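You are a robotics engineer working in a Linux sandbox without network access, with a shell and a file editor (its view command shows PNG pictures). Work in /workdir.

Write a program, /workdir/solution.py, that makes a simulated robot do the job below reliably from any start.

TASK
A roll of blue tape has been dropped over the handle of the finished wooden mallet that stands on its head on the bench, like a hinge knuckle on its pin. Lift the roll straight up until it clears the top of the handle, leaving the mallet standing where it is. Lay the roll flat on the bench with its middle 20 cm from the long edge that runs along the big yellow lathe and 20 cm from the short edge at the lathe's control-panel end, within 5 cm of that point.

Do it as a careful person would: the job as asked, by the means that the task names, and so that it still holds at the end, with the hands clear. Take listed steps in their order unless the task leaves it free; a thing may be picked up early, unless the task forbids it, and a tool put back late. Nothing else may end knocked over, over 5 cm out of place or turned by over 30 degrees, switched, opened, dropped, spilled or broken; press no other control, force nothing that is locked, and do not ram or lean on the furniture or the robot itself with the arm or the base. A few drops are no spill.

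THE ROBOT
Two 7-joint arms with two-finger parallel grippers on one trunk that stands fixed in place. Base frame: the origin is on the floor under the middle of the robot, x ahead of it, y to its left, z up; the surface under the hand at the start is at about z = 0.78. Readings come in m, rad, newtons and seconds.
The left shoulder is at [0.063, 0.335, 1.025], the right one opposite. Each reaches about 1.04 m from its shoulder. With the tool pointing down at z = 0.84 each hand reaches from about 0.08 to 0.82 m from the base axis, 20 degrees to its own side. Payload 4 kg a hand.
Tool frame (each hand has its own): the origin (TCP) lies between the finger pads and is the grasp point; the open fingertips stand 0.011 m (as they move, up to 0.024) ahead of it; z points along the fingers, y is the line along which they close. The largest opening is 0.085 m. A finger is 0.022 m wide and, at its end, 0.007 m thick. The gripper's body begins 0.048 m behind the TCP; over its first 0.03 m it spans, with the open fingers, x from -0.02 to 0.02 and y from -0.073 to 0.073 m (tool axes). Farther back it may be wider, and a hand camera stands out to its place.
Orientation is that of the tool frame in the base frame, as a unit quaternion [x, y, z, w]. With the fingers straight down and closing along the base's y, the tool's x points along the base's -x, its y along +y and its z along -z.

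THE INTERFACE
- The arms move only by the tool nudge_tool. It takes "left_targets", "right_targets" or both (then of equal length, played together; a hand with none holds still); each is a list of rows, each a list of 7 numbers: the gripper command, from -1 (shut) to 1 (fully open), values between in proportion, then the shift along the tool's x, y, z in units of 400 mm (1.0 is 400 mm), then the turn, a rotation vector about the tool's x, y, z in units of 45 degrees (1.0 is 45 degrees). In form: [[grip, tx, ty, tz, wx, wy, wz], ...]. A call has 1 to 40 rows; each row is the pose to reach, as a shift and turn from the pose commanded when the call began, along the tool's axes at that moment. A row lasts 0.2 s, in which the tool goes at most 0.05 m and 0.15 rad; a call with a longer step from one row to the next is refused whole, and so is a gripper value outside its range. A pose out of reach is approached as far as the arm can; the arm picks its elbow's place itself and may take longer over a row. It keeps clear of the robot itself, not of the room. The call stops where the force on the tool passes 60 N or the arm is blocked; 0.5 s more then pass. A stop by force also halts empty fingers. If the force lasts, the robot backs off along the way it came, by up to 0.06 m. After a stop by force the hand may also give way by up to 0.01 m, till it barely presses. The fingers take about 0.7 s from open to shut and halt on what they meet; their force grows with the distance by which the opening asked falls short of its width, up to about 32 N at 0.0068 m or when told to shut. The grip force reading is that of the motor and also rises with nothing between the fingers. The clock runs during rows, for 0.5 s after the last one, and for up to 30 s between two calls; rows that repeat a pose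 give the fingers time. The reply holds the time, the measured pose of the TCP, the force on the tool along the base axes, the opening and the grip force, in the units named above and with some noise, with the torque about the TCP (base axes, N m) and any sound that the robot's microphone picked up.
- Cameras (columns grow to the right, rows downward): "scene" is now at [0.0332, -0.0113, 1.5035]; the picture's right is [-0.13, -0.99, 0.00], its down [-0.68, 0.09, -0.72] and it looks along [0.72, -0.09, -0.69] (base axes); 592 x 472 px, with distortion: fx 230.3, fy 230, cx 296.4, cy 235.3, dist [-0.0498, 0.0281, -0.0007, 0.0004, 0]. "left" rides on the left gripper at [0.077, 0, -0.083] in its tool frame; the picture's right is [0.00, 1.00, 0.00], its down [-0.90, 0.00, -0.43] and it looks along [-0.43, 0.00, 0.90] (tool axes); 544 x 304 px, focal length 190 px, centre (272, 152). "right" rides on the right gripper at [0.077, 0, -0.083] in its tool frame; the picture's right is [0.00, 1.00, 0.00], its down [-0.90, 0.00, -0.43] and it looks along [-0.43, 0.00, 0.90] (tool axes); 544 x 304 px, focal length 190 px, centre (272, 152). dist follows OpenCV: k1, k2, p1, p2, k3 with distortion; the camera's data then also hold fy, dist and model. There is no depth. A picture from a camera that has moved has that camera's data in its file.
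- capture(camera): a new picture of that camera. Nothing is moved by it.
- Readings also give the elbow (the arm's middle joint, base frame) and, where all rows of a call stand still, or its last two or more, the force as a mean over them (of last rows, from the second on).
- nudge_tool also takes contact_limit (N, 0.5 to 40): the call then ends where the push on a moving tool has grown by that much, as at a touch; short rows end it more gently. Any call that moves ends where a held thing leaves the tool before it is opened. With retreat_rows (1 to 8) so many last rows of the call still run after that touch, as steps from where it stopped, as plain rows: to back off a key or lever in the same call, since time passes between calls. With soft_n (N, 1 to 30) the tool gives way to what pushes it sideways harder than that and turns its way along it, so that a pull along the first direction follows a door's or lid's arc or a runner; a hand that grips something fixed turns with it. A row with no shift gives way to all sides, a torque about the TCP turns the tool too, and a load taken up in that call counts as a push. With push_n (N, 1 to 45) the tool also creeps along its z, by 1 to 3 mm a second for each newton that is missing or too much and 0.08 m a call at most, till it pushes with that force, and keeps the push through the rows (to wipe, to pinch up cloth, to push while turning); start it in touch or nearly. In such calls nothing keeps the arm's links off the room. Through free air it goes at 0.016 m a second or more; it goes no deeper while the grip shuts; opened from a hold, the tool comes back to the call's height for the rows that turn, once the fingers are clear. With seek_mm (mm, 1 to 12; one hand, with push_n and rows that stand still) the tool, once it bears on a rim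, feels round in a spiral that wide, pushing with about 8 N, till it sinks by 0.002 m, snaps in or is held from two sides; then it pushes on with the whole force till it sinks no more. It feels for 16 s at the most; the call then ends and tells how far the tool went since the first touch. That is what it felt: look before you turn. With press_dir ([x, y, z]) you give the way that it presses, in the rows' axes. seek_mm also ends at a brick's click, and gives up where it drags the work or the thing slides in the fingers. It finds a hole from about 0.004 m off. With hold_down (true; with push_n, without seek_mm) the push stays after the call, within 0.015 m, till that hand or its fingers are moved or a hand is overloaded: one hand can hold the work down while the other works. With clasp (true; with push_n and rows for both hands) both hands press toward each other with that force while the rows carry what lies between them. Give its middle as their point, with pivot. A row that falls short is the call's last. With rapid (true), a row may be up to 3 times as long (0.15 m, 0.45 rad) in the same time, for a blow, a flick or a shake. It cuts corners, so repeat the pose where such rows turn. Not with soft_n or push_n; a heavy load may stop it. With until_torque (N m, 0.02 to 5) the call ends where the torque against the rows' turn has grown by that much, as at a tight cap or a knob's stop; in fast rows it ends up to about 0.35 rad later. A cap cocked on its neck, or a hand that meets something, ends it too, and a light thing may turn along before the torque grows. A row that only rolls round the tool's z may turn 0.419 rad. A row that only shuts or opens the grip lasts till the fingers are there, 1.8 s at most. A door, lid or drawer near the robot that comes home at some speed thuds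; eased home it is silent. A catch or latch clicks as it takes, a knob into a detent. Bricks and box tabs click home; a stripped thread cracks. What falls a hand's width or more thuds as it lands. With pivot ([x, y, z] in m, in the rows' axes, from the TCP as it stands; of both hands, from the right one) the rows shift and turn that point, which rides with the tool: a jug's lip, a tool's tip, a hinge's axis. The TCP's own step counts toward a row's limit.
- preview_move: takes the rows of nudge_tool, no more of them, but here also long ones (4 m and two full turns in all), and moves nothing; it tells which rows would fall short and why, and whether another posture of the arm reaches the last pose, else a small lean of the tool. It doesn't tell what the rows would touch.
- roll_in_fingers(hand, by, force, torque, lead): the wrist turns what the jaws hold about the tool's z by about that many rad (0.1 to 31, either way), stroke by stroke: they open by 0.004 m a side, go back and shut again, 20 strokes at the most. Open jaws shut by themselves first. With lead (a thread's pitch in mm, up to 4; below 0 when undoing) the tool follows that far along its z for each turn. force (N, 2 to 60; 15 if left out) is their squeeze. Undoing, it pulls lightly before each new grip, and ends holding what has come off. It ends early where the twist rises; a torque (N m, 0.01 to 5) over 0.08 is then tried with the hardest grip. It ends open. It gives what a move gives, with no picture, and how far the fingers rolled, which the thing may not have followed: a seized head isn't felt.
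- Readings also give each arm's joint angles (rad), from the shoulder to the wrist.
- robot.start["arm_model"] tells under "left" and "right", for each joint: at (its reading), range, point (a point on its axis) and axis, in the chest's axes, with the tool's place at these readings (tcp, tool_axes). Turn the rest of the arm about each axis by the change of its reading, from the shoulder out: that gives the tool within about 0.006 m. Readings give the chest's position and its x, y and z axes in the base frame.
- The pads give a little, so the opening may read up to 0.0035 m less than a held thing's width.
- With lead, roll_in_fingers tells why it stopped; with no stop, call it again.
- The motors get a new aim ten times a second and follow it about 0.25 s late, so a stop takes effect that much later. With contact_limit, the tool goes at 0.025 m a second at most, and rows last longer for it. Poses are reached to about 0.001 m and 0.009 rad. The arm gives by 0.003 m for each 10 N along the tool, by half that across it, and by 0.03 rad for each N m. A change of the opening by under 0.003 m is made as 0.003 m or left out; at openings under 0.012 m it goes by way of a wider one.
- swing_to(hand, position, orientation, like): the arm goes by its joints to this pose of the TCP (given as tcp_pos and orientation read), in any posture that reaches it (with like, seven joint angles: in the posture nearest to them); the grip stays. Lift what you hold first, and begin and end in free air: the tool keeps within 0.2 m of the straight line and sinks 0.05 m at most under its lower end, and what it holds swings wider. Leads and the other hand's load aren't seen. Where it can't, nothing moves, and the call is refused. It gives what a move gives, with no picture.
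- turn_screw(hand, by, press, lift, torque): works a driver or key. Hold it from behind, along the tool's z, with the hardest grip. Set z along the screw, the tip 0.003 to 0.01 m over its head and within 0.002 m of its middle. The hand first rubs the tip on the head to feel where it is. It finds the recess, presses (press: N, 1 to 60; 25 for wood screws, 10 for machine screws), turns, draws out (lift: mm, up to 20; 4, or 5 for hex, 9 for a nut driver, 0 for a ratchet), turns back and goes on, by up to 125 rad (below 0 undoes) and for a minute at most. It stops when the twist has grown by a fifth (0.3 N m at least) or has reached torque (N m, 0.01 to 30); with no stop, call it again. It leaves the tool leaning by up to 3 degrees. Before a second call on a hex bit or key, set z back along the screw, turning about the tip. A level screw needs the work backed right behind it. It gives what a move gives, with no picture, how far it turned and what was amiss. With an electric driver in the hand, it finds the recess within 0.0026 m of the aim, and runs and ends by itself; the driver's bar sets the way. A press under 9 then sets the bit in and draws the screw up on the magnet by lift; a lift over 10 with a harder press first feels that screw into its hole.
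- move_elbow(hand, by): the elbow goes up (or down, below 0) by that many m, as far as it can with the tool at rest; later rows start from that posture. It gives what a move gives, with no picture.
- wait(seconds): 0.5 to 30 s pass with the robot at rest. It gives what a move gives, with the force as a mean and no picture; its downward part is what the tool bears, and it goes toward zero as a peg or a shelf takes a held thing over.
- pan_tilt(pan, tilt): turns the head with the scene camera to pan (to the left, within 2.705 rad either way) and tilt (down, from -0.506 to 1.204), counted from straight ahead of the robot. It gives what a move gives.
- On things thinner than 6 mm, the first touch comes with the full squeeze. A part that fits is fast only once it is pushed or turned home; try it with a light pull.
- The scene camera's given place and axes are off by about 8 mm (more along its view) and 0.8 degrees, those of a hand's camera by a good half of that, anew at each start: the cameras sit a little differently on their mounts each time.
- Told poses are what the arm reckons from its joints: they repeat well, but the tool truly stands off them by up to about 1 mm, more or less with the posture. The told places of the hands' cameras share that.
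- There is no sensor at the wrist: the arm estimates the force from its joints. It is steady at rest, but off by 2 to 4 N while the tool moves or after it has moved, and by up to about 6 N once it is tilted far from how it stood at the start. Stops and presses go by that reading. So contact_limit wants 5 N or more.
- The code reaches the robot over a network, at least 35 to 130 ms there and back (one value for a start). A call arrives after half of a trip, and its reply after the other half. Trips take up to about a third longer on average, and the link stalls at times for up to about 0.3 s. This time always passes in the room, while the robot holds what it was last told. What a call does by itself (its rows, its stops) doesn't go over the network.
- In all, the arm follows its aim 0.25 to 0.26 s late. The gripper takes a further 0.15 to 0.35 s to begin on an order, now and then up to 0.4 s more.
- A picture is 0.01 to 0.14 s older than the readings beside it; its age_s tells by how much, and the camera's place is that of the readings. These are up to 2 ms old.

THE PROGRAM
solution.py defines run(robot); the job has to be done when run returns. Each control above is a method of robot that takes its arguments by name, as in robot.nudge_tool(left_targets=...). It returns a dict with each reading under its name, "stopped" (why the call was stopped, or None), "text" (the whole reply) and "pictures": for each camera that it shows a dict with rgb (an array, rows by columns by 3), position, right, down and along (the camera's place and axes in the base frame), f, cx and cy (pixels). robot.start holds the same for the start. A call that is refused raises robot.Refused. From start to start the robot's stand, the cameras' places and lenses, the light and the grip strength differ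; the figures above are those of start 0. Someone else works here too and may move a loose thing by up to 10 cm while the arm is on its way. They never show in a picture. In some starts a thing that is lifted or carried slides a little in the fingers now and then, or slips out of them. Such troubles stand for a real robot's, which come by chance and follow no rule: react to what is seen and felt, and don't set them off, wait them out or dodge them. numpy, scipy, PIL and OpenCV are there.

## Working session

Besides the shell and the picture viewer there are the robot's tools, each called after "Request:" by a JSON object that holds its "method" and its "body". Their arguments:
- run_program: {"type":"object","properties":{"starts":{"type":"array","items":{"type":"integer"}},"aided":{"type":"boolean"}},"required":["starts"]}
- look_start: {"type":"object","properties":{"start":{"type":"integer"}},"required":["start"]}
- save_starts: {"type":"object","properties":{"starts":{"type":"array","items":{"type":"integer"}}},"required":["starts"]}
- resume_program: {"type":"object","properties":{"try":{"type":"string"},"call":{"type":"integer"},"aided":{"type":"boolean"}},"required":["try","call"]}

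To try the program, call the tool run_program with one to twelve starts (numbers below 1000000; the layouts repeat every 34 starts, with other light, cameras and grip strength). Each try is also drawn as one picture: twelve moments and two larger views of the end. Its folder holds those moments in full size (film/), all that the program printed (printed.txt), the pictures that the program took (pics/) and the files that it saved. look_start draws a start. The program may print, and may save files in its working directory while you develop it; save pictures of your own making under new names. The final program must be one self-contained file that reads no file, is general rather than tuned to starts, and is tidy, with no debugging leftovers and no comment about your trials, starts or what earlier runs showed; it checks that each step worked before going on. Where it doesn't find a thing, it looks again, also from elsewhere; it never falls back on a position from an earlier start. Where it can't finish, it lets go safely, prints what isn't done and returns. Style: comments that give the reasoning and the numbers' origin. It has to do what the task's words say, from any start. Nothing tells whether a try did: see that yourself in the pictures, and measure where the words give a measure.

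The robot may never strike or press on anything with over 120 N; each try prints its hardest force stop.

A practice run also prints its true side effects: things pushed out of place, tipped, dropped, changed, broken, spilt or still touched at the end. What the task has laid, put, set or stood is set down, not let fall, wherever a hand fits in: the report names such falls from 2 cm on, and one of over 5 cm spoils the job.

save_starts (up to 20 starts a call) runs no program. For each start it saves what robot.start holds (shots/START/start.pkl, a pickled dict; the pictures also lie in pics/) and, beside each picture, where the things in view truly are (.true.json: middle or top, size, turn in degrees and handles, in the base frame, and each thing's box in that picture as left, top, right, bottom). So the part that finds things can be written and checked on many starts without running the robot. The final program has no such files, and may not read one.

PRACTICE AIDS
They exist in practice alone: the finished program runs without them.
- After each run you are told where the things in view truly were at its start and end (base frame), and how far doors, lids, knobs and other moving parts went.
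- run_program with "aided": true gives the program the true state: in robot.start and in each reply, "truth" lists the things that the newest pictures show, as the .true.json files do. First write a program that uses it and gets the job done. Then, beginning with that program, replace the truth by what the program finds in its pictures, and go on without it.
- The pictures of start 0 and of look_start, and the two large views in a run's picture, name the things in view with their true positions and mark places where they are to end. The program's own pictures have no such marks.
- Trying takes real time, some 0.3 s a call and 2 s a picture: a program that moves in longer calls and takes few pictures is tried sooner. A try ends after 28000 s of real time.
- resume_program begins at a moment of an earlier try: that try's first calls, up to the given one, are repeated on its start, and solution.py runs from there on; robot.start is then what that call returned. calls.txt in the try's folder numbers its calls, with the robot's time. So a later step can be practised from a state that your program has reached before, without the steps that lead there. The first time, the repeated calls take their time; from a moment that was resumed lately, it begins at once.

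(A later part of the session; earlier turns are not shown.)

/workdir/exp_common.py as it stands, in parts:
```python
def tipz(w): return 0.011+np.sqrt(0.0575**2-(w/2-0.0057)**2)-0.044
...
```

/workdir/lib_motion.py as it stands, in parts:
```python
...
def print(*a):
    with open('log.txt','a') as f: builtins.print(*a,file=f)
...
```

View /workdir/pics/z0.png

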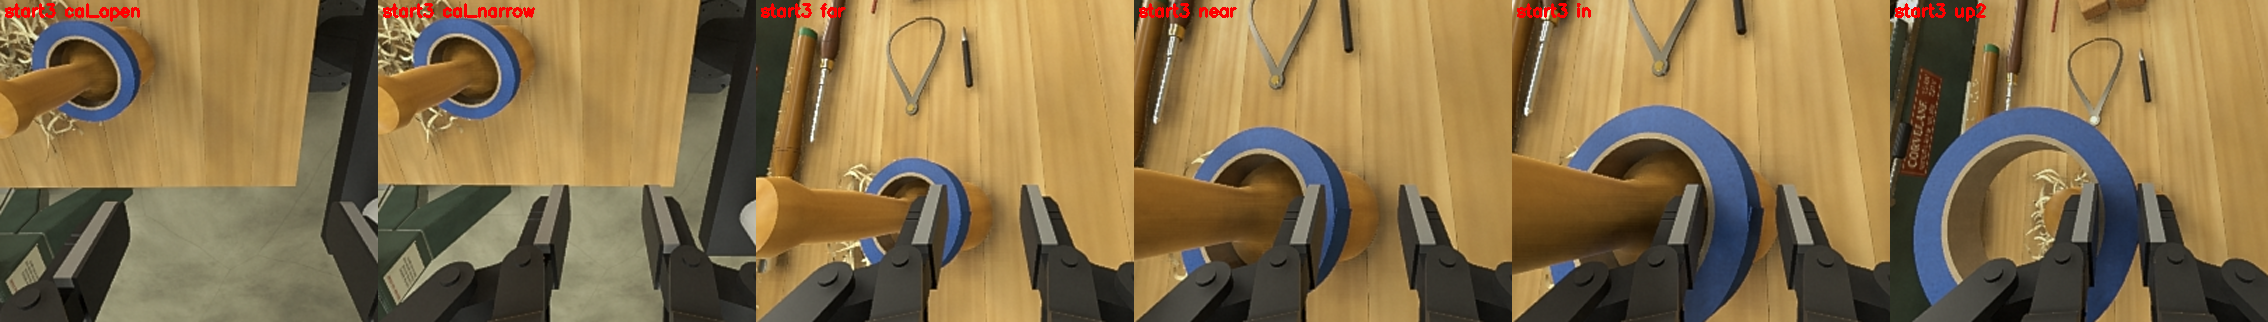

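```bash
cd /workdir; cat clear.py; cat > vis1.py <<'E'
import numpy as np, cv2
from scipy.optimize import least_squares
from scipy.spatial.transform import Rotation
from scipy.ndimage import map_coordinates
UP=np.array([0,0,1.])
ROLL_R, ROLL_HOLE, ROLL_BLUE, ROLL_H = 0.056, 0.038, 0.0405, 0.025
def unit(v):
    v=np.asarray(v,float); return v/np.linalg.norm(v,axis=-1,keepdims=True)
class View:
    def __init__(s,pic):
        s.rgb=np.ascontiguousarray(pic['rgb']); s.eye=np.array(pic['position'],float)
        s.axes=Rotation.from_matrix(np.column_stack([pic['right'],pic['down'],pic['along']])).as_matrix()
        s.K=np.array([[pic['f'],0,pic['cx']-.5],[0,pic.get('fy',pic['f']),pic['cy']-.5],[0,0,1]])
        s.dist=np.array(pic.get('dist',np.zeros(5)),float); s.f=pic['f']
    def rays(s,px):
        q=cv2.undistortPoints(np.asarray(px,float).reshape(-1,1,2),s.K,s.dist).reshape(-1,2)
        return unit(np.column_stack([q,np.ones(len(q))])@s.axes.T)
    def project(s,P):
        c=(np.asarray(P,float)-s.eye)@s.axes; z=np.maximum(c[...,2],1e-3)
        x,y=c[...,0]/z,c[...,1]/z
        k1,k2,p1,p2,k3=s.dist; r2=np.minimum(x*x+y*y,4); k=1+r2*(k1+r2*(k2+r2*k3))
        x,y=x*k+2*p1*x*y+p2*(r2+2*x*x), y*k+p1*(r2+2*y*y)+2*p2*x*y
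        return np.stack([s.K[0,2]+s.K[0,0]*x,s.K[1,2]+s.K[1,1]*y],-1)
def blue_mask(rgb):
    r,g,b=cv2.split(cv2.GaussianBlur(rgb,(0,0),0.7).astype('f4'))
    return ((b-r>0.17*(b+r+25))&(b>1.12*g+3)).astype('u1')
def sample(img,px): return map_coordinates(img,[px[...,1],px[...,0]],order=1,mode='nearest')
def outline(view,mask):
    cs,_=cv2.findContours(mask,cv2.RETR_LIST,cv2.CHAIN_APPROX_NONE)
    px=np.vstack([c[:,0] for c in cs]).astype(float)
    h,w=mask.shape; px=px[(px>2).all(1)&(px[:,0]<w-3)&(px[:,1]<h-3)]
    px=px[::max(1,len(px)//300)]
    m=cv2.GaussianBlur(mask.astype('f4'),(0,0),1.5); gy,gx=np.gradient(m)
    n=-np.column_stack([sample(gx,px),sample(gy,px)]); n/=np.linalg.norm(n,axis=1,keepdims=True)+1e-9
    t=np.arange(-3,4.01,0.25)
    line=px[:,None]+t[:,None]*n[:,None]
    prof=np.stack([sample(view.rgb[...,k].astype('f4'),line) for k in range(3)],-1)
    a=prof[:,:4].mean(1,keepdims=True); b=prof[:,-4:].mean(1,keepdims=True)
    # share of the way from inside to outside
    d=b-a; u=((prof-a)*d).sum(-1)/((d*d).sum(-1)+1e-6)
    k=np.clip(np.argmax(u>0.5,1),1,len(t)-1); i=np.arange(len(px))
    fr=np.clip((0.5-u[i,k-1])/(u[i,k]-u[i,k-1]+1e-9),0,1)
    px=px+(t[k-1]+0.25*fr)[:,None]*n
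    return px,n
def ring_res(eye,f,d,dn,c,n,parts=False):
    """pixels from the nearest fitting outline; c = middle of the roll"""
    o=eye-c; h=o@n
    if h<0: n=-n; h=-h
    dz=np.minimum(d@n,-0.02); dzn=np.minimum(dn@n,-0.02)
    op=o-h*n
    def radii(d,dz):
        dp=(d-np.outer(d@n,n))/-dz[:,None]
        a=op+dp*(h-ROLL_H/2); e=dp*ROLL_H
        u=np.clip(-(a*e).sum(1)/((e*e).sum(1)+1e-12),0,1)
        return np.linalg.norm(a+u[:,None]*e,axis=1)-ROLL_R, ROLL_BLUE-np.linalg.norm(a,axis=1)
    ro,ri=radii(d,dz); so,si=radii(dn,dzn)
    px=np.linalg.norm(o)/f
    go,gi=so-ro,si-ri
    ro=ro/np.maximum(go,0.4*px); ri=ri/np.maximum(gi,0.4*px)
    ro=np.where(go>0,ro,50); ri=np.where(gi>0,ri,50)
    r=np.where(abs(ro)<abs(ri),ro,ri)
    return (r,abs(ro)<abs(ri)) if parts else r
E
cat > t1.py <<'E'
from vis1 import *
import pickle,time
def load(s,t): 
    d=pickle.load(open(f'runs/{s}/{t}.pkl','rb')); return d
def near_mask(v,c):
    m=blue_mask(v.rgb); q=v.project(c); rad=0.09*v.f/((c-v.eye)@v.axes[:,2])*1.5
    k=np.zeros_like(m); cv2.circle(k,tuple(int(a) for a in q),int(rad),1,-1); return m&k
out={}
for s in range(12):
    run=f'007_start{s}'; obs=[]
    for t in('cal_open','far','near','in'):
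        d=load(run,t); v=View(d['pic']); c=np.array([x for x in d['truth'] if x['name'][:4]=='mask'][0]['centre']); c[2]=0.9105
        px,n=outline(v,near_mask(v,c))
        obs.append((v,v.rays(px)@v.axes,v.rays(px+n)@v.axes,c,px))
    def res(x,obs=obs):
        R=Rotation.from_rotvec(x[3:6]).as_matrix()
        return np.concatenate([ring_res(v.eye+v.axes@x[:3],v.f,a@(v.axes@R).T,b@(v.axes@R).T,c,UP) for v,a,b,c,_ in obs])
    x=np.zeros(6)
    for sc in(5,1.5,0.5): x=least_squares(res,x,loss='cauchy',f_scale=sc,x_scale=0.01).x
    r=res(x); out[s]=x
    R=Rotation.from_rotvec(x[3:6]).as_matrix(); txt=''
    for v,a,b,c,_ in obs:
        rr,o=ring_res(v.eye+v.axes@x[:3],v.f,a@(v.axes@R).T,b@(v.axes@R).T,c,UP,True); g=abs(rr)<1.5
        txt+=' | %.2f %.2f'%(np.median(rr[g&o]),np.median(rr[g&~o]))
    print(s,np.round(x[:3]*1e3,1),np.round(np.degrees(x[3:]),2),'inl %.2f rms %.2f'%(np.mean(abs(r)<1.5),np.sqrt(np.mean(r[abs(r)<1.5]**2))),txt,obs[0][0].f)
pickle.dump(out,open('mounts.pkl','wb'))
E
python t1.py
```

```text
import numpy as np
from scipy.spatial.transform import Rotation as Rot
def prism(poly,hx,n=0.002):
    pts=[]
    poly=np.array(poly,float)
    for a,b in zip(poly,np.roll(poly,-1,0)):
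        m=int(np.linalg.norm(b-a)/n)+2
        for t in np.linspace(0,1,m):
            y,z=a+(b-a)*t
            for x in np.linspace(-hx,hx,7): pts.append((x,y,z))
    return np.array(pts)
def gripper(w):
    h=w/2; dz=np.sqrt(0.0575**2-(h+0.0075-0.0132)**2)-0.044
    tip=0.011+dz
    ang=np.arctan2(0.037,0.044)-np.arcsin((h-0.0057)/0.0575)
    dy_,dz_=0.0306+0.0315*np.cos(ang)+0.00376*np.sin(ang),0.0549+0.0315*np.sin(ang)-0.00376*np.cos(ang)-0.1384
    parts={}
    parts['pad']=prism([(h,tip),(h+0.008,tip),(h+0.008,tip-0.0375),(h,tip-0.0375)],0.011)
    parts['fol']=prism([(h+0.007,tip-0.006),(h+0.013,tip-0.006),(h+0.031,tip-0.046),(h+0.031,tip-0.055),(h+0.003,tip-0.05)],0.008)
    parts['cou']=prism([(h+0.031,tip-0.046),(dy_+0.006,dz_),(dy_,dz_-0.006),(h+0.02,tip-0.05)],0.0135)
    parts['spr']=prism([(h+0.002,tip-0.039),(h+0.013,tip-0.039),(0.019,-0.082),(0.007,-0.082)],0.0195)
    out={}
    for k,v in parts.items():
        out[k+'+']=v; out[k+'-']=v*[1,-1,1]
    out['base']=prism([(-0.02,-0.048),(0.02,-0.048),(0.041,-0.08),(-0.041,-0.08)],0.02)
    a=np.linspace(0,6.283,24); out['body']=np.array([(0.04*np.cos(t),0.04*np.sin(t),z) for t in a for z in np.arange(-0.3,-0.085,0.005)])
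    out['cam']=prism([(-0.016,-0.078),(0.016,-0.078),(0.016,-0.112),(-0.016,-0.112)],0.018)+[0.08,0,0]
    out['vis']=prism([(-0.046,-0.135),(0.046,-0.135),(0.046,-0.165),(-0.046,-0.165)],0.02)+[0.055,0,0]
    return out,tip
ZS=[0.78,0.898,0.899,0.905,0.91,0.92,0.93,1.02,1.04,1.061]; RS=[0.047,0.044,0.035,0.024,0.021,0.0185,0.017,0.017,0.02,0.02]
zz=np.arange(0.78,1.0611,0.001); prof=np.vstack([np.c_[np.interp(zz,ZS,RS),zz],np.c_[np.linspace(0,.02,10),np.full(10,1.061)],np.c_[np.linspace(0.03,.044,10),np.full(10,.898)]])
from scipy.spatial import cKDTree
T=cKDTree(prof)
def dm(P):
    r=np.hypot(P[:,0],P[:,1]); d=T.query(np.c_[r,P[:,2]])[0]
    ins=(r<np.interp(P[:,2],ZS,RS))&(P[:,2]<1.061)
    return np.where(ins,-d,d)
def dr(P):
    r=np.hypot(P[:,0],P[:,1]); a=np.abs(r-0.047)-0.009; b=np.abs(P[:,2]-0.9105)-0.0125
    return np.where((a<0)&(b<0),np.maximum(a,b),np.hypot(np.maximum(a,0),np.maximum(b,0)))
def pose(th,ph,D,tc,rc,tip):
    # ring axis at origin, grip on +Y side, tool travels along +X. tool x up (camera on top)
    z=np.array([np.sin(th),0,-np.cos(th)]); x=np.array([np.cos(th),0,np.sin(th)]); y=np.cross(z,x)
    R=np.column_stack([x,y,z])
    R=Rot.from_rotvec([-ph,0,0]).as_matrix()@R
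    corner=np.array([tc,rc,0.923-D])
    return corner-R@np.array([-0.011,0,tip]),R
if __name__=='__main__':
  for ph in (0,10,20):
   for th in (0,30,40,45,50,55,60,65):
    for D in (0.012,0.016):
     for w in (0.030,):
        G,tip=gripper(w)
        best=None
        t=np.radians(th)
        mid=(min(D*np.tan(t),1)-min(D/np.tan(t+1e-6),0.022/np.cos(t)))/2
        for tc in (mid,):
          for rc in np.arange(0.043,0.05,0.0005):
            p,R=pose(t,np.radians(ph),D,tc,rc,tip)
            m={k:dm(v@R.T+p).min() for k,v in G.items()}; r={k:dr(v@R.T+p).min() for k,v in G.items()}
            s=min(min(m.values()),min(r.values())*1.0)
            if best is None or s>best[0]: best=(s,tc,rc,m,r)
        s,tc,rc,m,r=best
        km=min(m,key=m.get);kr=min(r,key=r.get)
        print(ph,th,D,w,'tc %.4f rc %.4f mallet %s %.4f ring %s %.4f'%(tc,rc,km,m[km],kr,r[kr]),' '.join('%s %.0f'%(k,v*1e3) for k,v in m.items() if v<0.015))
0 [-5.2  3.9 -6. ] [-0.23  0.53  0.08] inl 0.76 rms 0.54  | -0.08 -0.62 | -0.03 -0.48 | -0.12 -0.78 | -0.24 -0.46 189.6
1 [-0.6 -2.9 -0.1] [ 0.32  0.28 -0.33] inl 0.78 rms 0.52  | -0.20 -0.67 | 0.09 -0.82 | -0.24 -0.59 | -0.26 -0.49 189.6
2 [  1.5   0.2 -10. ] [-0.04  0.23  0.04] inl 0.78 rms 0.50  | -0.20 1.01 | -0.02 0.04 | -0.07 -0.69 | -0.17 -0.39 189.6
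3 [-2.7 -3.1  4.4] [ 0.43  0.21 -0.2 ] inl 0.76 rms 0.51  | -0.18 -0.49 | -0.01 -0.50 | -0.17 -0.67 | -0.17 -0.44 189.6
4 [-4.6 -1.2 -3.7] [ 0.3   0.31 -0.29] inl 0.77 rms 0.69  | -0.32 -1.11 | -0.08 -0.78 | -0.35 -0.71 | -0.08 -0.49 189.6
5 [ -1.4  -0.6 -15.1] [ 0.28  0.71 -0.48] inl 0.73 rms 0.66  | -0.21 -0.90 | -0.07 -0.37 | -0.40 -0.78 | -0.15 -0.79 189.6
6 [-0.7 -4.6  1.8] [ 0.4   0.52 -0.42] inl 0.79 rms 0.62  | -0.34 -0.81 | -0.08 -0.35 | -0.50 -0.40 | -0.12 -0.53 189.6
7 [-2.7  3.9  1.4] [ 0.25  0.96 -0.2 ] inl 0.76 rms 0.50  | -0.15 -0.27 | 0.09 -0.58 | -0.16 -0.66 | -0.27 -0.51 189.6
8 [-0.7  1.5 -8.3] [-0.68  0.96 -0.37] inl 0.75 rms 0.57  | -0.24 -0.63 | -0.37 -0.09 | -0.34 -0.36 | -0.20 -0.43 189.6
9 [0.9 8.  2.1] [ 0.01 -0.07 -0.13] inl 0.75 rms 0.46  | -0.11 -0.47 | 0.06 -0.50 | -0.17 -0.45 | -0.21 -0.46 189.6
10 [-2.   4.8 -0.5] [-0.15  1.22 -0.13] inl 0.76 rms 0.53  | -0.04 -0.38 | 0.13 -0.48 | -0.19 -0.57 | -0.21 -0.47 189.6
11 [ 0.4 -2.5  2.4] [ 0.32 -0.08  0.12] inl 0.74 rms 0.50  | -0.09 0.60 | -0.03 -0.37 | -0.15 -0.54 | -0.15 -0.43 189.6
```

```bash
cd /workdir; python - <<'E'
import pickle
for s in range(0,34,3):
    d=pickle.load(open(f'shots/{s}/start.pkl','rb')); p=d['pictures']
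    print(s,[(k,p[k]['f'],p[k]['cx'],p[k]['cy']) for k in p],p['scene'].get('dist'),p['scene']['position'],d['left_tcp_pos'],d['right_tcp_pos'],d['head pan, tilt'])
E
sed -i 's/0.038, 0.0405, 0.025/0.038, 0.041, 0.025/' vis1.py
cat > t2.py <<'E'
from vis1 import *
import pickle,time
def load(s,t): 
    d=pickle.load(open(f'runs/{s}/{t}.pkl','rb')); return d
def near_mask(v,c):
    m=blue_mask(v.rgb); q=v.project(c); rad=0.09*v.f/((c-v.eye)@v.axes[:,2])*1.5
    k=np.zeros_like(m); cv2.circle(k,tuple(int(a) for a in q),int(rad),1,-1); return m&k
out={}
for s in range(12):
    run=f'007_start{s}'; obs=[]
    st=pickle.load(open(f'shots/{s}/start.pkl','rb'))
    for t in('start','cal_open','far','near','in'):
        d=load(run,t if t!='start' else 'far'); v=View(d['pic'] if t!='start' else st['pictures']['left']); c=np.array([x for x in d['truth'] if x['name'][:4]=='mask'][0]['centre']); c[2]=0.9105
        px,n=outline(v,near_mask(v,c))
        obs.append((v,v.rays(px)@v.axes,v.rays(px+n)@v.axes,c,px))
    def res(x,obs=obs):
        R=Rotation.from_rotvec(x[3:6]).as_matrix(); k=np.array([1,1,1+x[6]])
        return np.concatenate([ring_res(v.eye+v.axes@x[:3],v.f,unit(a*k)@(v.axes@R).T,unit(b*k)@(v.axes@R).T,c,UP) for v,a,b,c,_ in obs])
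    x=np.zeros(7)
    for sc in(5,1.5,0.5): x=least_squares(res,x,loss='cauchy',f_scale=sc,x_scale=0.01).x
    r=res(x); out[s]=x
    R=Rotation.from_rotvec(x[3:6]).as_matrix(); txt='';k=np.array([1,1,1+x[6]])
    for v,a,b,c,_ in obs:
        rr,o=ring_res(v.eye+v.axes@x[:3],v.f,unit(a*k)@(v.axes@R).T,unit(b*k)@(v.axes@R).T,c,UP,True); g=abs(rr)<1.5
        txt+=' | %.2f %.2f'%(np.median(rr[g&o]),np.median(rr[g&~o]))
    print(s,np.round(x[:3]*1e3,1),np.round(np.degrees(x[3:6]),2),'df %.3f inl %.2f rms %.2f'%(x[6],np.mean(abs(r)<1.5),np.sqrt(np.mean(r[abs(r)<1.5]**2))),txt)
pickle.dump(out,open('mounts.pkl','wb'))
E
python t2.py
```

```text
0 [('scene', 230.3, 296.4, 235.3), ('right', 189.6, 272.0, 152.0), ('left', 189.6, 272.0, 152.0)] [-0.0498  0.0281 -0.0007  0.0004  0.    ] [ 0.0332 -0.0113  1.5035] [0.3454, 0.1482, 1.1851] [0.3232, -0.1928, 1.2274] [-0.126, 0.763]
3 [('scene', 244.1, 296.4, 235.3), ('right', 189.6, 272.0, 152.0), ('left', 189.6, 272.0, 152.0)] [-0.0498  0.0281 -0.0007  0.0004  0.    ] [0.0308 0.0347 1.5102] [0.3514, 0.1362, 1.1854] [0.3538, -0.1275, 1.1856] [0.38, 0.689]
6 [('scene', 282.7, 296.4, 235.3), ('right', 189.6, 272.0, 152.0), ('left', 189.6, 272.0, 152.0)] [-0.0498  0.0281 -0.0007  0.0004  0.    ] [ 0.0237 -0.0101  1.4894] [0.3455, 0.1492, 1.1853] [0.3588, -0.1124, 1.1851] [-0.126, 0.927]
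9 [('scene', 302.7, 296.4, 235.3), ('right', 189.6, 272.0, 152.0), ('left', 189.6, 272.0, 152.0)] [-0.0498  0.0281 -0.0007  0.0004  0.    ] [ 0.0215 -0.0225  1.49  ] [0.3505, 0.1365, 1.1854] [0.3381, -0.166, 1.1855] [-0.283, 0.92]
12 [('scene', 314.3, 296.4, 235.3), ('right', 189.6, 272.0, 152.0), ('left', 189.6, 272.0, 152.0)] [-0.0498  0.0281 -0.0007  0.0004  0.    ] [ 0.0321 -0.0067  1.5008] [0.3433, 0.1542, 1.1856] [0.3381, -0.1661, 1.1852] [-0.077, 0.794]
15 [('scene', 256.6, 296.4, 235.3), ('right', 189.6, 272.0, 152.0), ('left', 189.6, 272.0, 152.0)] [-0.0498  0.0281 -0.0007  0.0004  0.    ] [ 0.0395 -0.0058  1.5151] [0.3581, 0.1156, 1.1857] [0.3519, -0.1326, 1.1852] [-0.061, 0.637]
18 [('scene', 255.6, 296.4, 235.3), ('right', 189.6, 272.0, 152.0), ('left', 189.6, 272.0, 152.0)] [-0.0498  0.0281 -0.0007  0.0004  0.    ] [ 2.5100e-02 -4.0000e-04  1.4904e+00] [0.3323, 0.1757, 1.2108] [0.3593, -0.1116, 1.1852] [-0.005, 0.915]
21 [('scene', 313.5, 296.4, 235.3), ('right', 189.6, 272.0, 152.0), ('left', 189.6, 272.0, 152.0)] [-0.0498  0.0281 -0.0007  0.0004  0.    ] [0.0234 0.0077 1.4889] [0.3416, 0.1576, 1.2166] [0.3553, -0.1237, 1.1848] [0.096, 0.934]
24 [('scene', 241.4, 296.4, 235.3), ('right', 189.6, 272.0, 152.0), ('left', 189.6, 272.0, 152.0)] [-0.0498  0.0281 -0.0007  0.0004  0.    ] [ 2.8700e-02 -9.0000e-04  1.4953e+00] [0.3328, 0.1763, 1.1856] [0.3465, -0.1461, 1.1855] [-0.01, 0.857]
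27 [('scene', 278.6, 296.4, 235.3), ('right', 189.6, 272.0, 152.0), ('left', 189.6, 272.0, 152.0)] [-0.0498  0.0281 -0.0007  0.0004  0.    ] [0.0279 0.0095 1.495 ] [0.3455, 0.1489, 1.1855] [0.3404, -0.1596, 1.1856] [0.113, 0.86]
30 [('scene', 310.8, 296.4, 235.3), ('right', 189.6, 272.0, 152.0), ('left', 189.6, 272.0, 152.0)] [-0.0498  0.0281 -0.0007  0.0004  0.    ] [0.0225 0.0153 1.4891] [0.3581, 0.1128, 1.1853] [0.3357, -0.1701, 1.2245] [0.194, 0.932]
33 [('scene', 253.6, 296.4, 235.3), ('right', 189.6, 272.0, 152.0), ('left', 189.6, 272.0, 152.0)] [-0.0498  0.0281 -0.0007  0.0004  0.    ] [0.0202 0.0073 1.4852] [0.3483, 0.1422, 1.2104] [0.3391, -0.1621, 1.1855] [0.096, 0.983]
0 [-4.3  4.1 -7.1] [-0.14  0.3   0.13] df 0.009 inl 0.77 rms 0.45  | 0.16 1.00 | -0.12 -0.25 | -0.03 -0.35 | -0.04 -0.38 | -0.14 -0.11
1 [ 0.2 -3.4  1.2] [ 0.16  0.1  -0.22] df -0.006 inl 0.80 rms 0.37  | 0.25 0.58 | -0.16 -0.39 | -0.04 -0.47 | -0.15 -0.20 | -0.11 -0.19
2 [ 2.1 -0.3 -8.8] [-0.18  0.11  0.03] df -0.005 inl 0.77 rms 0.45  | 0.45 0.43 | -0.18 0.59 | -0.11 0.18 | 0.02 -0.31 | -0.08 -0.07
3 [-1.9 -3.4  4.5] [ 0.36  0.02 -0.13] df 0.001 inl 0.76 rms 0.37  | 0.02 1.05 | -0.20 -0.25 | -0.09 -0.17 | -0.06 -0.30 | -0.12 -0.13
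4 [-3.5 -1.4 -2.2] [ 0.18  0.01 -0.17] df -0.007 inl 0.81 rms 0.52  | -0.26 0.12 | -0.45 -0.75 | -0.38 -0.40 | -0.31 -0.31 | -0.14 -0.33
5 [ -0.6  -1.1 -13.2] [ 0.12  0.54 -0.37] df -0.008 inl 0.74 rms 0.49  | -0.55 -1.02 | -0.21 -0.54 | -0.29 -0.09 | -0.37 -0.36 | -0.10 -0.47
6 [ 0.8 -4.6  2.5] [ 0.33  0.09 -0.1 ] df 0.001 inl 0.80 rms 0.50  | 0.15 0.41 | -0.38 -0.42 | -0.32 -0.11 | -0.43 -0.06 | -0.08 -0.36
7 [-2.   3.4  2.7] [ 0.07  0.85 -0.06] df -0.007 inl 0.75 rms 0.35  | 0.16 0.75 | -0.08 -0.18 | -0.00 -0.17 | -0.04 -0.24 | -0.11 -0.14
8 [  0.9   2.5 -12.1] [-0.39  0.47 -0.14] df 0.026 inl 0.75 rms 0.46  | -0.42 0.83 | -0.34 -0.35 | -0.32 -0.27 | -0.20 -0.11 | -0.07 -0.20
9 [1.7 7.5 2.9] [-0.15 -0.26 -0.03] df -0.004 inl 0.74 rms 0.35  | 0.28 0.64 | -0.09 -0.21 | -0.12 -0.09 | -0.07 -0.08 | -0.03 -0.12
10 [-0.9  4.9 -0.7] [-0.12  0.93  0.03] df 0.004 inl 0.75 rms 0.49  | -0.79 0.42 | -0.11 -0.11 | 0.00 -0.32 | -0.10 -0.20 | -0.14 -0.17
11 [ 1.6 -2.7  1.8] [ 0.25 -0.41  0.28] df 0.007 inl 0.74 rms 0.40  | 0.55 0.61 | -0.14 -0.10 | -0.20 -0.06 | -0.07 -0.20 | -0.05 -0.10
```

```bash
cd /workdir; cat > t3.py <<'E'
from vis1 import *
import pickle
from exp_common import tipz
M=pickle.load(open('mounts.pkl','rb'))
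rows=[]
for s in(0,5,9):
    row=[]
    for t in('cal_open','far'):
        d=pickle.load(open(f'runs/007_start{s}/{t}.pkl','rb')); v=View(d['pic']); x=M[s]
        v.eye=v.eye+v.axes@x[:3]; v.axes=v.axes@Rotation.from_rotvec(x[3:6]).as_matrix(); v.K[0,0]*=1+x[6]; v.K[1,1]*=1+x[6]
        L=d['last']; p=np.array(L['left_tcp_pos']); R=Rotation.from_quat(L['left_orientation']).as_matrix(); w=L['left_width']; tz=tipz(w)
        x0,x1,y0,y1=(140,400,160,270) if t=='cal_open' else (200,350,160,270)
        k=4; im=cv2.resize(v.rgb[y0:y1,x0:x1,::-1],None,fx=k,fy=k,interpolation=cv2.INTER_CUBIC)
        for sg in(-1,1):
            for X in(-.011,.011):
                for Y in(w/2,w/2+0.007):
                    for Z in(tz,tz-0.0375):
                        q=(v.project(p+R@np.array([X,sg*Y,Z]))+.5-[x0,y0])*k
                        cv2.circle(im,tuple(int(a) for a in q),2,(0,0,255),-1)
        print(s,t,w,R.T@(np.array(d['pic']['position'])-p),R.T@d['pic']['along'])
        row.append(im)
    rows.append(np.hstack(row))
cv2.imwrite('pics/z0.png',np.vstack(rows))
E
python t3.py
```

```text
Traceback (most recent call last):
  File "/workdir/t3.py", line 11, in <module>
    L=d['last']; p=np.array(L['left_tcp_pos']); R=Rotation.from_quat(L['left_orientation']).as_matrix(); w=L['left_width']; tz=tipz(w)
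                                                                                                                               ~~~~^^^
  File "/workdir/exp_common.py", line 1, in tipz
    def tipz(w): return 0.011+np.sqrt(0.0575**2-(w/2-0.0057)**2)-0.044
                              ^^
NameError: name 'np' is not defined
```

View /workdir/pics/z0.png

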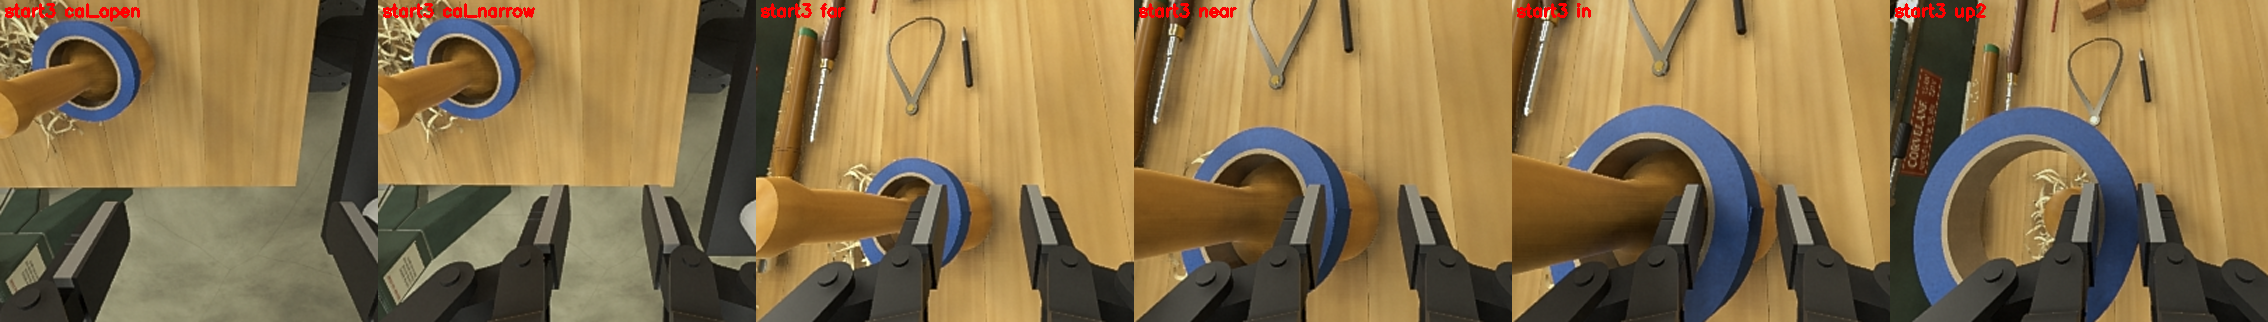

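```bash
cd /workdir; sed -i 's/^from exp_common import tipz/exec(open("exp_common.py").read())/' t3.py; python t3.py
```

```text
0 cal_open 0.0853 [ 0.07756518  0.00083482 -0.08311772] [-4.29947493e-01 -2.52507447e-04  9.02922765e-01]
0 far 0.0336 [ 0.0782774   0.00084191 -0.08254816] [-0.42894752 -0.00102074  0.90332988]
5 cal_open 0.0853 [ 0.07546482  0.00122762 -0.08121381] [-0.43134962 -0.00124767  0.90212383]
5 far 0.034 [ 0.07545973  0.00088031 -0.08229675] [-0.43067755 -0.00117593  0.90249345]
9 cal_open 0.0851 [ 0.0778837   0.00055767 -0.08200877] [-4.30327171e-01 -3.35603196e-04  9.02717117e-01]
9 far 0.034 [ 7.78067326e-02  4.45485454e-05 -8.29132099e-02] [-4.31934825e-01 -5.14707993e-04  9.01904531e-01]
```

View /workdir/pics/z0.png

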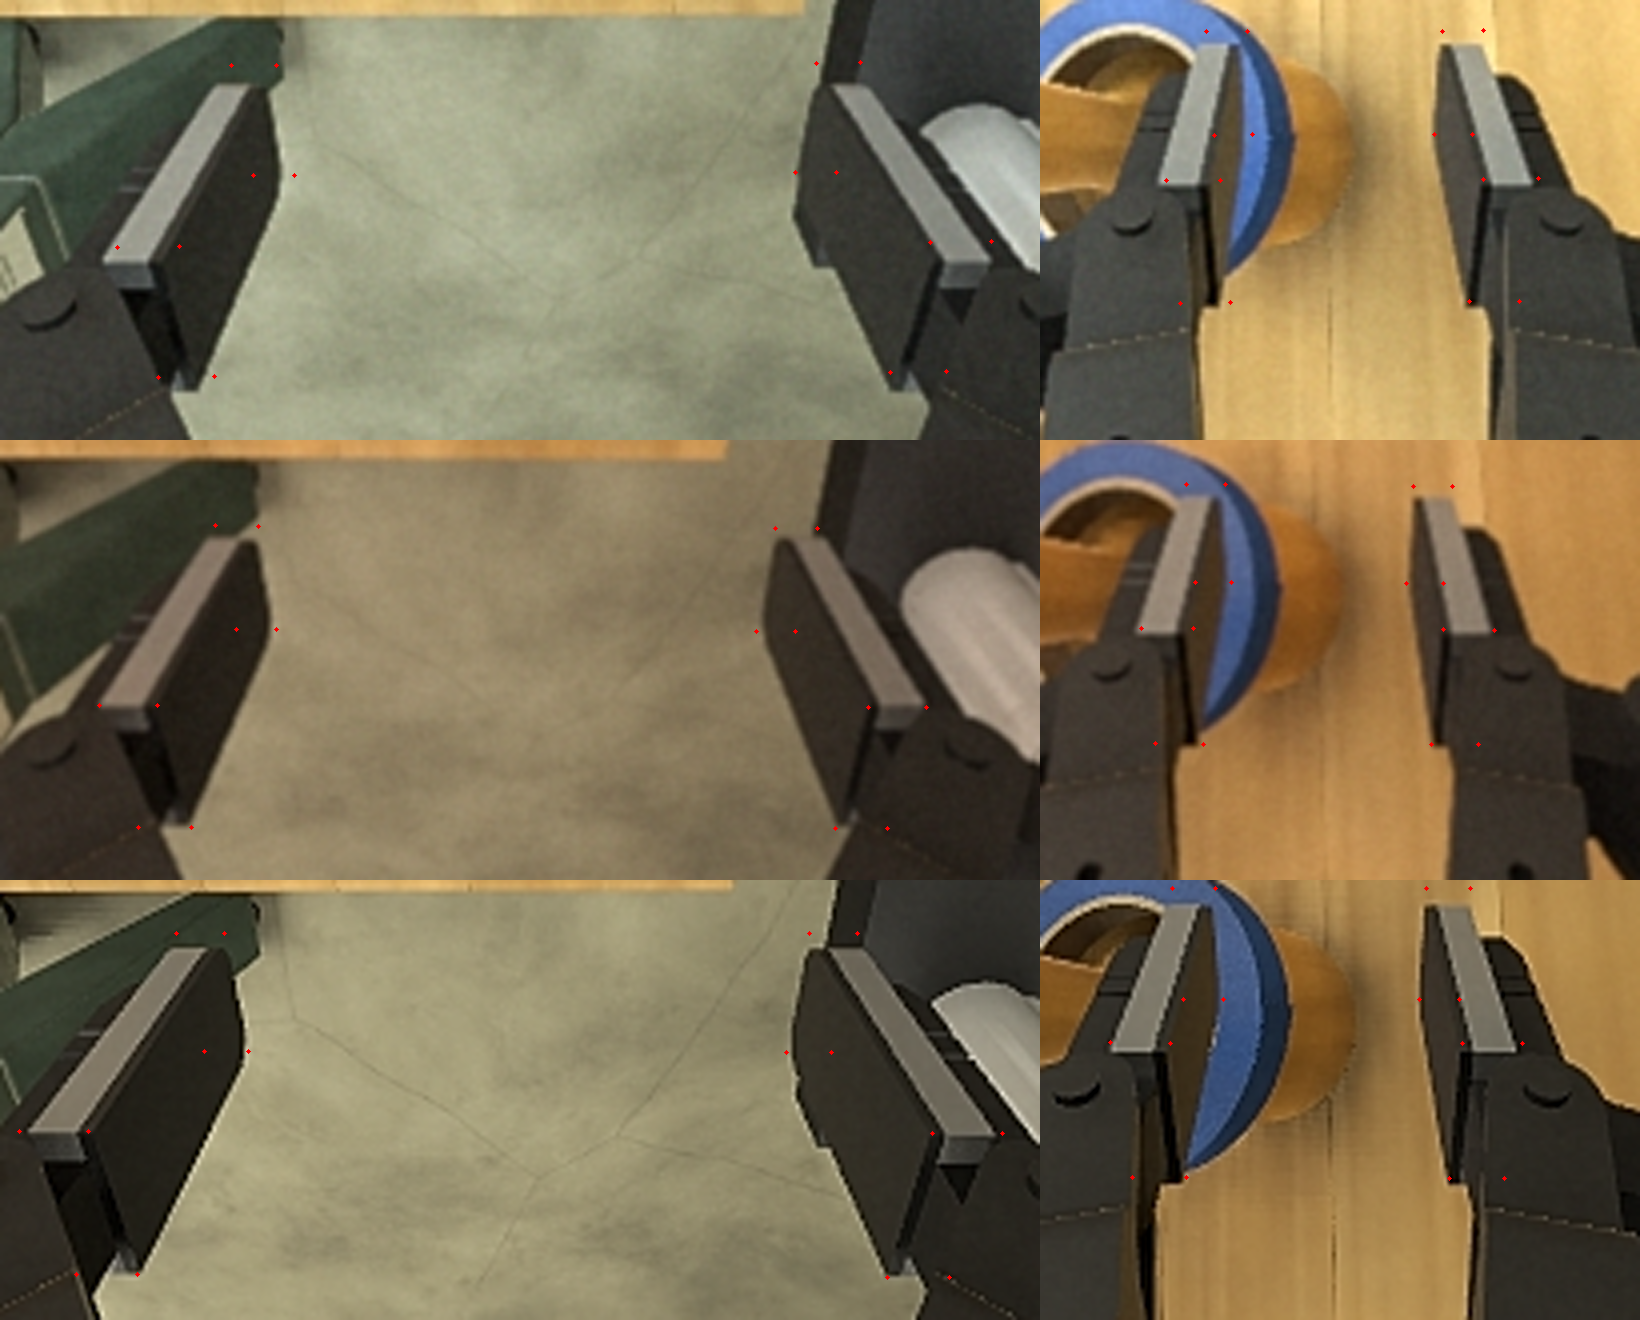

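```bash
cd /workdir; python - <<'E'
import pickle,numpy as np,cv2
from scipy.spatial.transform import Rotation
ims=[]
for s in range(34):
    d=pickle.load(open(f'shots/{s}/start.pkl','rb')); p=d['pictures']
    for h in('left','right'):
        P=np.array(d[h+'_tcp_pos']); R=Rotation.from_quat(d[h+'_orientation']).as_matrix()
        if s<8: print(s,h,(R.T@(p[h]['position']-P)).round(4),(R.T@p[h]['along']).round(3),(R.T@p[h]['right']).round(3),d[h+'_width'])
    if s<20: ims.append(p['left' if s%2 else 'right']['rgb'][120:290,120:424,::-1])
cv2.imwrite('pics/z0.png',np.vstack([np.hstack(ims[i:i+5]) for i in range(0,20,5)]))
E
```

```text
0 left [ 0.0778 -0.0011 -0.0829] [-0.431 -0.002  0.902] [-0.001  1.     0.001] 0.0853
0 right [ 0.077   0.0007 -0.0831] [-0.431 -0.001  0.902] [-0.001  1.     0.001] 0.0853
1 left [ 0.077   0.0012 -0.0832] [-0.43  -0.001  0.903] [0.001 1.    0.001] 0.0851
1 right [ 0.0761 -0.0002 -0.0835] [-0.429 -0.     0.903] [0. 1. 0.] 0.0851
2 left [ 0.0778  0.0006 -0.0831] [-0.431  0.     0.902] [ 0.  1. -0.] 0.0851
2 right [ 0.0761  0.0003 -0.0832] [-0.431  0.001  0.902] [-0.     1.    -0.001] 0.0851
3 left [ 0.0782  0.0004 -0.083 ] [-0.43  -0.     0.903] [0.001 1.    0.001] 0.0851
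3 right [ 0.0763  0.0004 -0.0832] [-0.429 -0.002  0.903] [-0.     1.     0.001] 0.0851
4 left [ 0.078   0.0006 -0.0828] [-0.431 -0.001  0.902] [0.    1.    0.001] 0.0851
4 right [ 0.076   0.0001 -0.0829] [-0.431 -0.001  0.902] [0.001 1.    0.001] 0.0851
5 left [ 0.0772  0.0009 -0.0815] [-0.432 -0.     0.902] [-0.  1.  0.] 0.0853
5 right [ 0.076   0.     -0.0835] [-0.43   0.001  0.903] [-0.     1.    -0.001] 0.0853
6 left [ 0.0763  0.0011 -0.0832] [-0.43  -0.001  0.903] [-0.002  1.     0.   ] 0.0851
6 right [ 0.077  -0.0005 -0.0832] [-0.431 -0.001  0.902] [-0.001  1.     0.   ] 0.0851
7 left [ 0.0756  0.0004 -0.083 ] [-0.429  0.001  0.904] [ 0.002  1.    -0.   ] 0.0852
7 right [ 0.0772 -0.0004 -0.0834] [-0.43  -0.001  0.903] [0.001 1.    0.001] 0.0852
```

View /workdir/pics/z0.png

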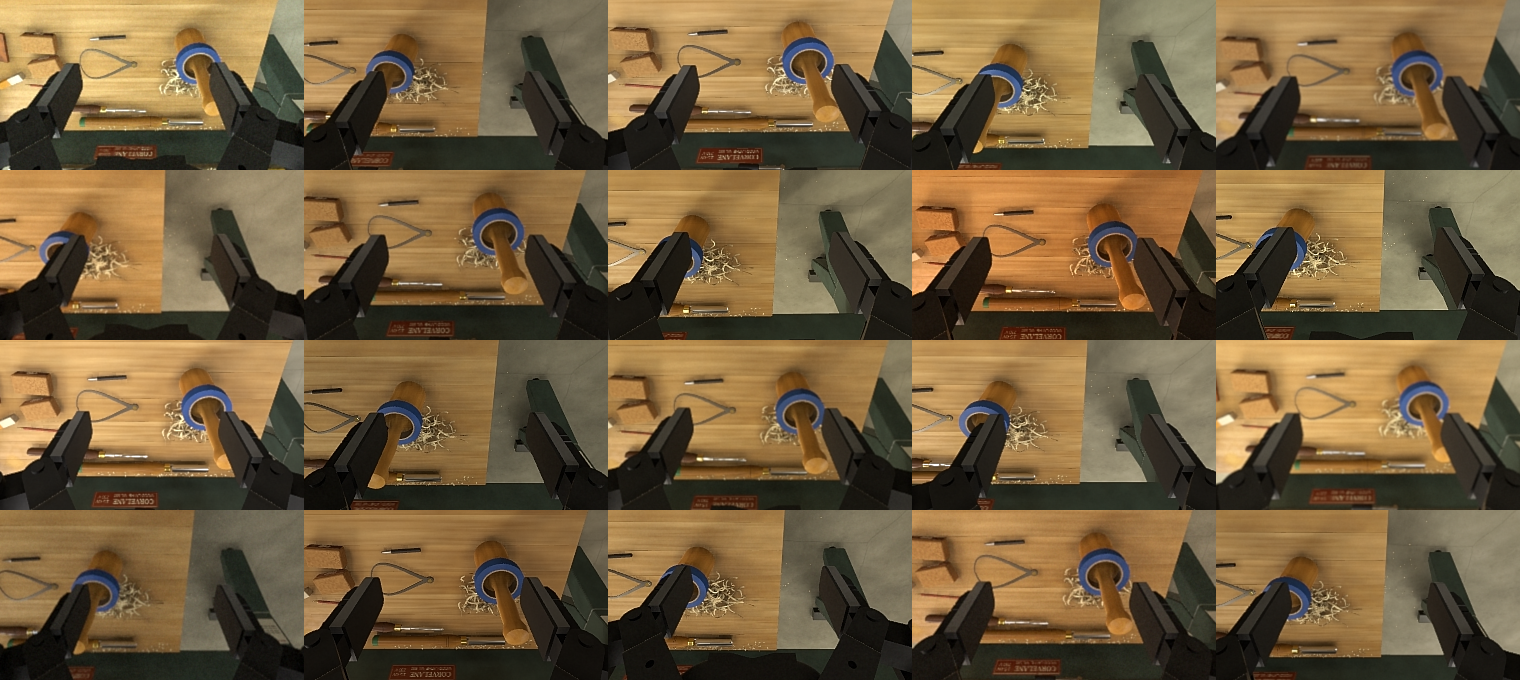

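```bash
cd /workdir; cat > t4.py <<'E'
from vis1 import *
import pickle,time
from scipy.optimize import minimize
M=pickle.load(open('mounts.pkl','rb'))
CAM=np.array([0.077,0,-0.083]); AX=np.column_stack([[0,1,0],[-0.9028,0,-0.43],[-0.43,0,0.9028]])
def model(h,tip,xa,xb):
    P=[];T=[]
    for s in(-1,1):
        for a,b,n in(((xa,h+0.0055,tip),(xa,h+0.002,tip),8),((0.007,h,tip),(-0.006,h,tip),10),((xb,h,tip-0.006),(xb,h,tip-0.03),16)):
            a=np.array(a)*[1,s,1]; b=np.array(b)*[1,s,1]
            P.append(np.linspace(a,b,n)); T.append(np.tile((b-a)*s,(n,1)))
    return np.vstack(P),unit(np.vstack(T))
def proj(P,eye,f=189.6):
    c=(P-eye[...,None,:])@AX
    return c[...,:2]/c[...,2:]*f+[271.5,151.5]
def calib(imgs,par):
    I=np.max([i[...,0] for i in imgs],0).astype('f4'); I=np.log(cv2.GaussianBlur(I,(0,0),0.6)+40)
    P,T=model(*par)
    t=unit(proj(P+T*1e-3,CAM)-proj(P,CAM)); n=np.column_stack([-t[:,1],t[:,0]])
    def score(e,k=1.0):
        q=proj(P,e); return (sample(I,q+k*n)-sample(I,q-k*n)).mean(-1)
    g=np.stack(np.meshgrid(np.arange(-14,15,1),np.arange(-14,15,1),np.arange(-24,25,2)),-1).reshape(-1,3)*1e-3
    E=CAM+g@AX.T; sc=score(E,1.5); e=E[np.argmax(sc)]
    r=minimize(lambda x:-score(e+x*1e-3),np.zeros(3),method='Nelder-Mead',options=dict(initial_simplex=np.vstack([np.zeros(3),np.eye(3)]),xatol=0.02,fatol=1e-4))
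    return e+r.x*1e-3,-r.fun,I,P,n
def near_mask(v,c):
    m=blue_mask(v.rgb); q=v.project(c); rad=0.09*v.f/((c-v.eye)@v.axes[:,2])*1.5
    k=np.zeros_like(m); cv2.circle(k,tuple(int(a) for a in q),int(rad),1,-1); return m&k
def data(s):
    st=pickle.load(open(f'shots/{s}/start.pkl','rb'))
    return [st['pictures']['left']['rgb'],pickle.load(open(f'runs/007_start{s}/cal_open.pkl','rb'))['pic']['rgb']]
def ringfit(s,t,eye):
    d=pickle.load(open(f'runs/007_start{s}/{t}.pkl','rb')); v=View(d['pic']); L=d['last']
    p=np.array(L['left_tcp_pos']); R=Rotation.from_quat(L['left_orientation']).as_matrix()
    v.eye=p+R@eye; v.axes=R@AX
    c=np.array([x for x in d['truth'] if x['name'][:4]=='mask'][0]['centre']); c[2]=0.9105
    px,n=outline(v,near_mask(v,c)); a,b=v.rays(px),v.rays(px+n)
    x=np.r_[c,0,0]
    for sc in(3,0.5): x=least_squares(lambda x:ring_res(v.eye,v.f,a,b,x[:3],unit([x[3],x[4],1])),x,loss='cauchy',f_scale=sc,x_scale=[.01]*3+[.2]*2).x
    return np.r_[(x[:3]-c)*1e3,np.degrees(x[3:])]
if __name__=='__main__':
    for par in((0.0427,0.011,0.011,-0.011),(0.0427,0.009,0.011,-0.011),(0.0427,0.008,0.011,-0.011),(0.0427,0.011,0.009,-0.011)):
        E=[];ims=[]
        for s in range(12):
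            e,sc,I,P,n=calib(data(s),par)
            E.append(np.r_[sc,ringfit(s,'near',e),ringfit(s,'far',e)])
            im=cv2.resize(cv2.normalize(I[150:280,150:394],None,0,255,cv2.NORM_MINMAX).astype('u1'),None,fx=2,fy=2,interpolation=cv2.INTER_CUBIC); im=cv2.cvtColor(im,cv2.COLOR_GRAY2BGR)
            for q,m in zip(proj(P,e),n):
                a=(q+.5-[150,150])*2; cv2.line(im,tuple(a.astype(int)),tuple((a+m*5).astype(int)),(0,0,255),1)
            ims.append(im)
        E=np.array(E); np.set_printoptions(precision=2,suppress=True,linewidth=150)
        print(par);print(E.mean(0));print(E.std(0))
        if par[1]==0.009: print(E); cv2.imwrite('pics/z0.png',np.vstack([np.hstack(ims[i:i+3]) for i in range(0,12,3)]))
E
python t4.py
```

```text
(0.0427, 0.011, 0.011, -0.011)
[  0.44   1.49  -0.87  -7.42 -20.01   8.94   2.02  -0.43  -5.69  -8.6    0.74]
[0.06 1.27 0.89 1.71 1.88 2.   1.89 1.32 3.52 5.25 1.53]
(0.0427, 0.009, 0.011, -0.011)
[  0.44   1.11   0.37  -5.97 -20.22   9.08   1.59   0.87  -4.23  -8.6    0.74]
[0.06 1.2  0.93 1.71 1.72 2.05 1.89 1.33 3.52 5.25 1.53]
[[  0.46  -0.16  -0.63  -6.25 -20.06  10.53   1.47   0.04  -9.01 -20.54   4.92]
 [  0.46   1.55   0.55  -5.54 -18.33   9.34   1.37   0.86  -3.06  -7.33   0.47]
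 [  0.58  -0.8    0.72  -4.88 -18.91   8.29  -1.41   1.38  -1.14   0.54  -0.62]
 [  0.43   2.13   1.12  -7.25 -22.38  10.52   1.42   3.19  -2.21  -7.79   0.33]
 [  0.37   2.5    0.97  -9.43 -21.91  10.42   3.08   2.    -9.55  -9.83   0.83]
 [  0.42   3.21  -0.95  -8.62 -18.03   8.39   4.93  -0.98 -11.16 -11.51   1.81]
 [  0.4    0.71   2.31  -4.22 -19.99   4.12   0.86   2.67  -1.56  -4.74  -0.25]
 [  0.38   0.21  -0.38  -4.74 -19.29   9.5    1.53   0.24  -1.61 -11.2    0.14]
 [  0.37   1.2    0.71  -4.67 -22.21   6.35   2.62   0.26  -2.15  -9.46  -1.07]
 [  0.52  -0.36   0.27  -3.51 -17.63   8.81  -1.19  -0.4   -0.41  -1.02  -0.4 ]
 [  0.4    2.24  -1.03  -5.89 -22.42  11.9    4.46  -0.91  -5.27 -12.2    1.93]
 [  0.53   0.84   0.81  -6.68 -21.46  10.81  -0.1    2.1   -3.57  -8.1    0.78]]
(0.0427, 0.008, 0.011, -0.011)
[  0.44   0.9    1.02  -5.25 -20.22   9.08   1.37   1.52  -3.51  -8.6    0.74]
[0.06 1.21 0.93 1.71 1.72 2.05 1.89 1.32 3.51 5.25 1.53]
(0.0427, 0.011, 0.009, -0.011)
[  0.42   1.17  -0.95  -6.89 -20.22   9.08   1.65  -0.45  -5.14  -8.6    0.74]
[0.06 1.73 0.95 2.37 1.72 2.05 2.12 1.38 3.98 5.25 1.53]
```

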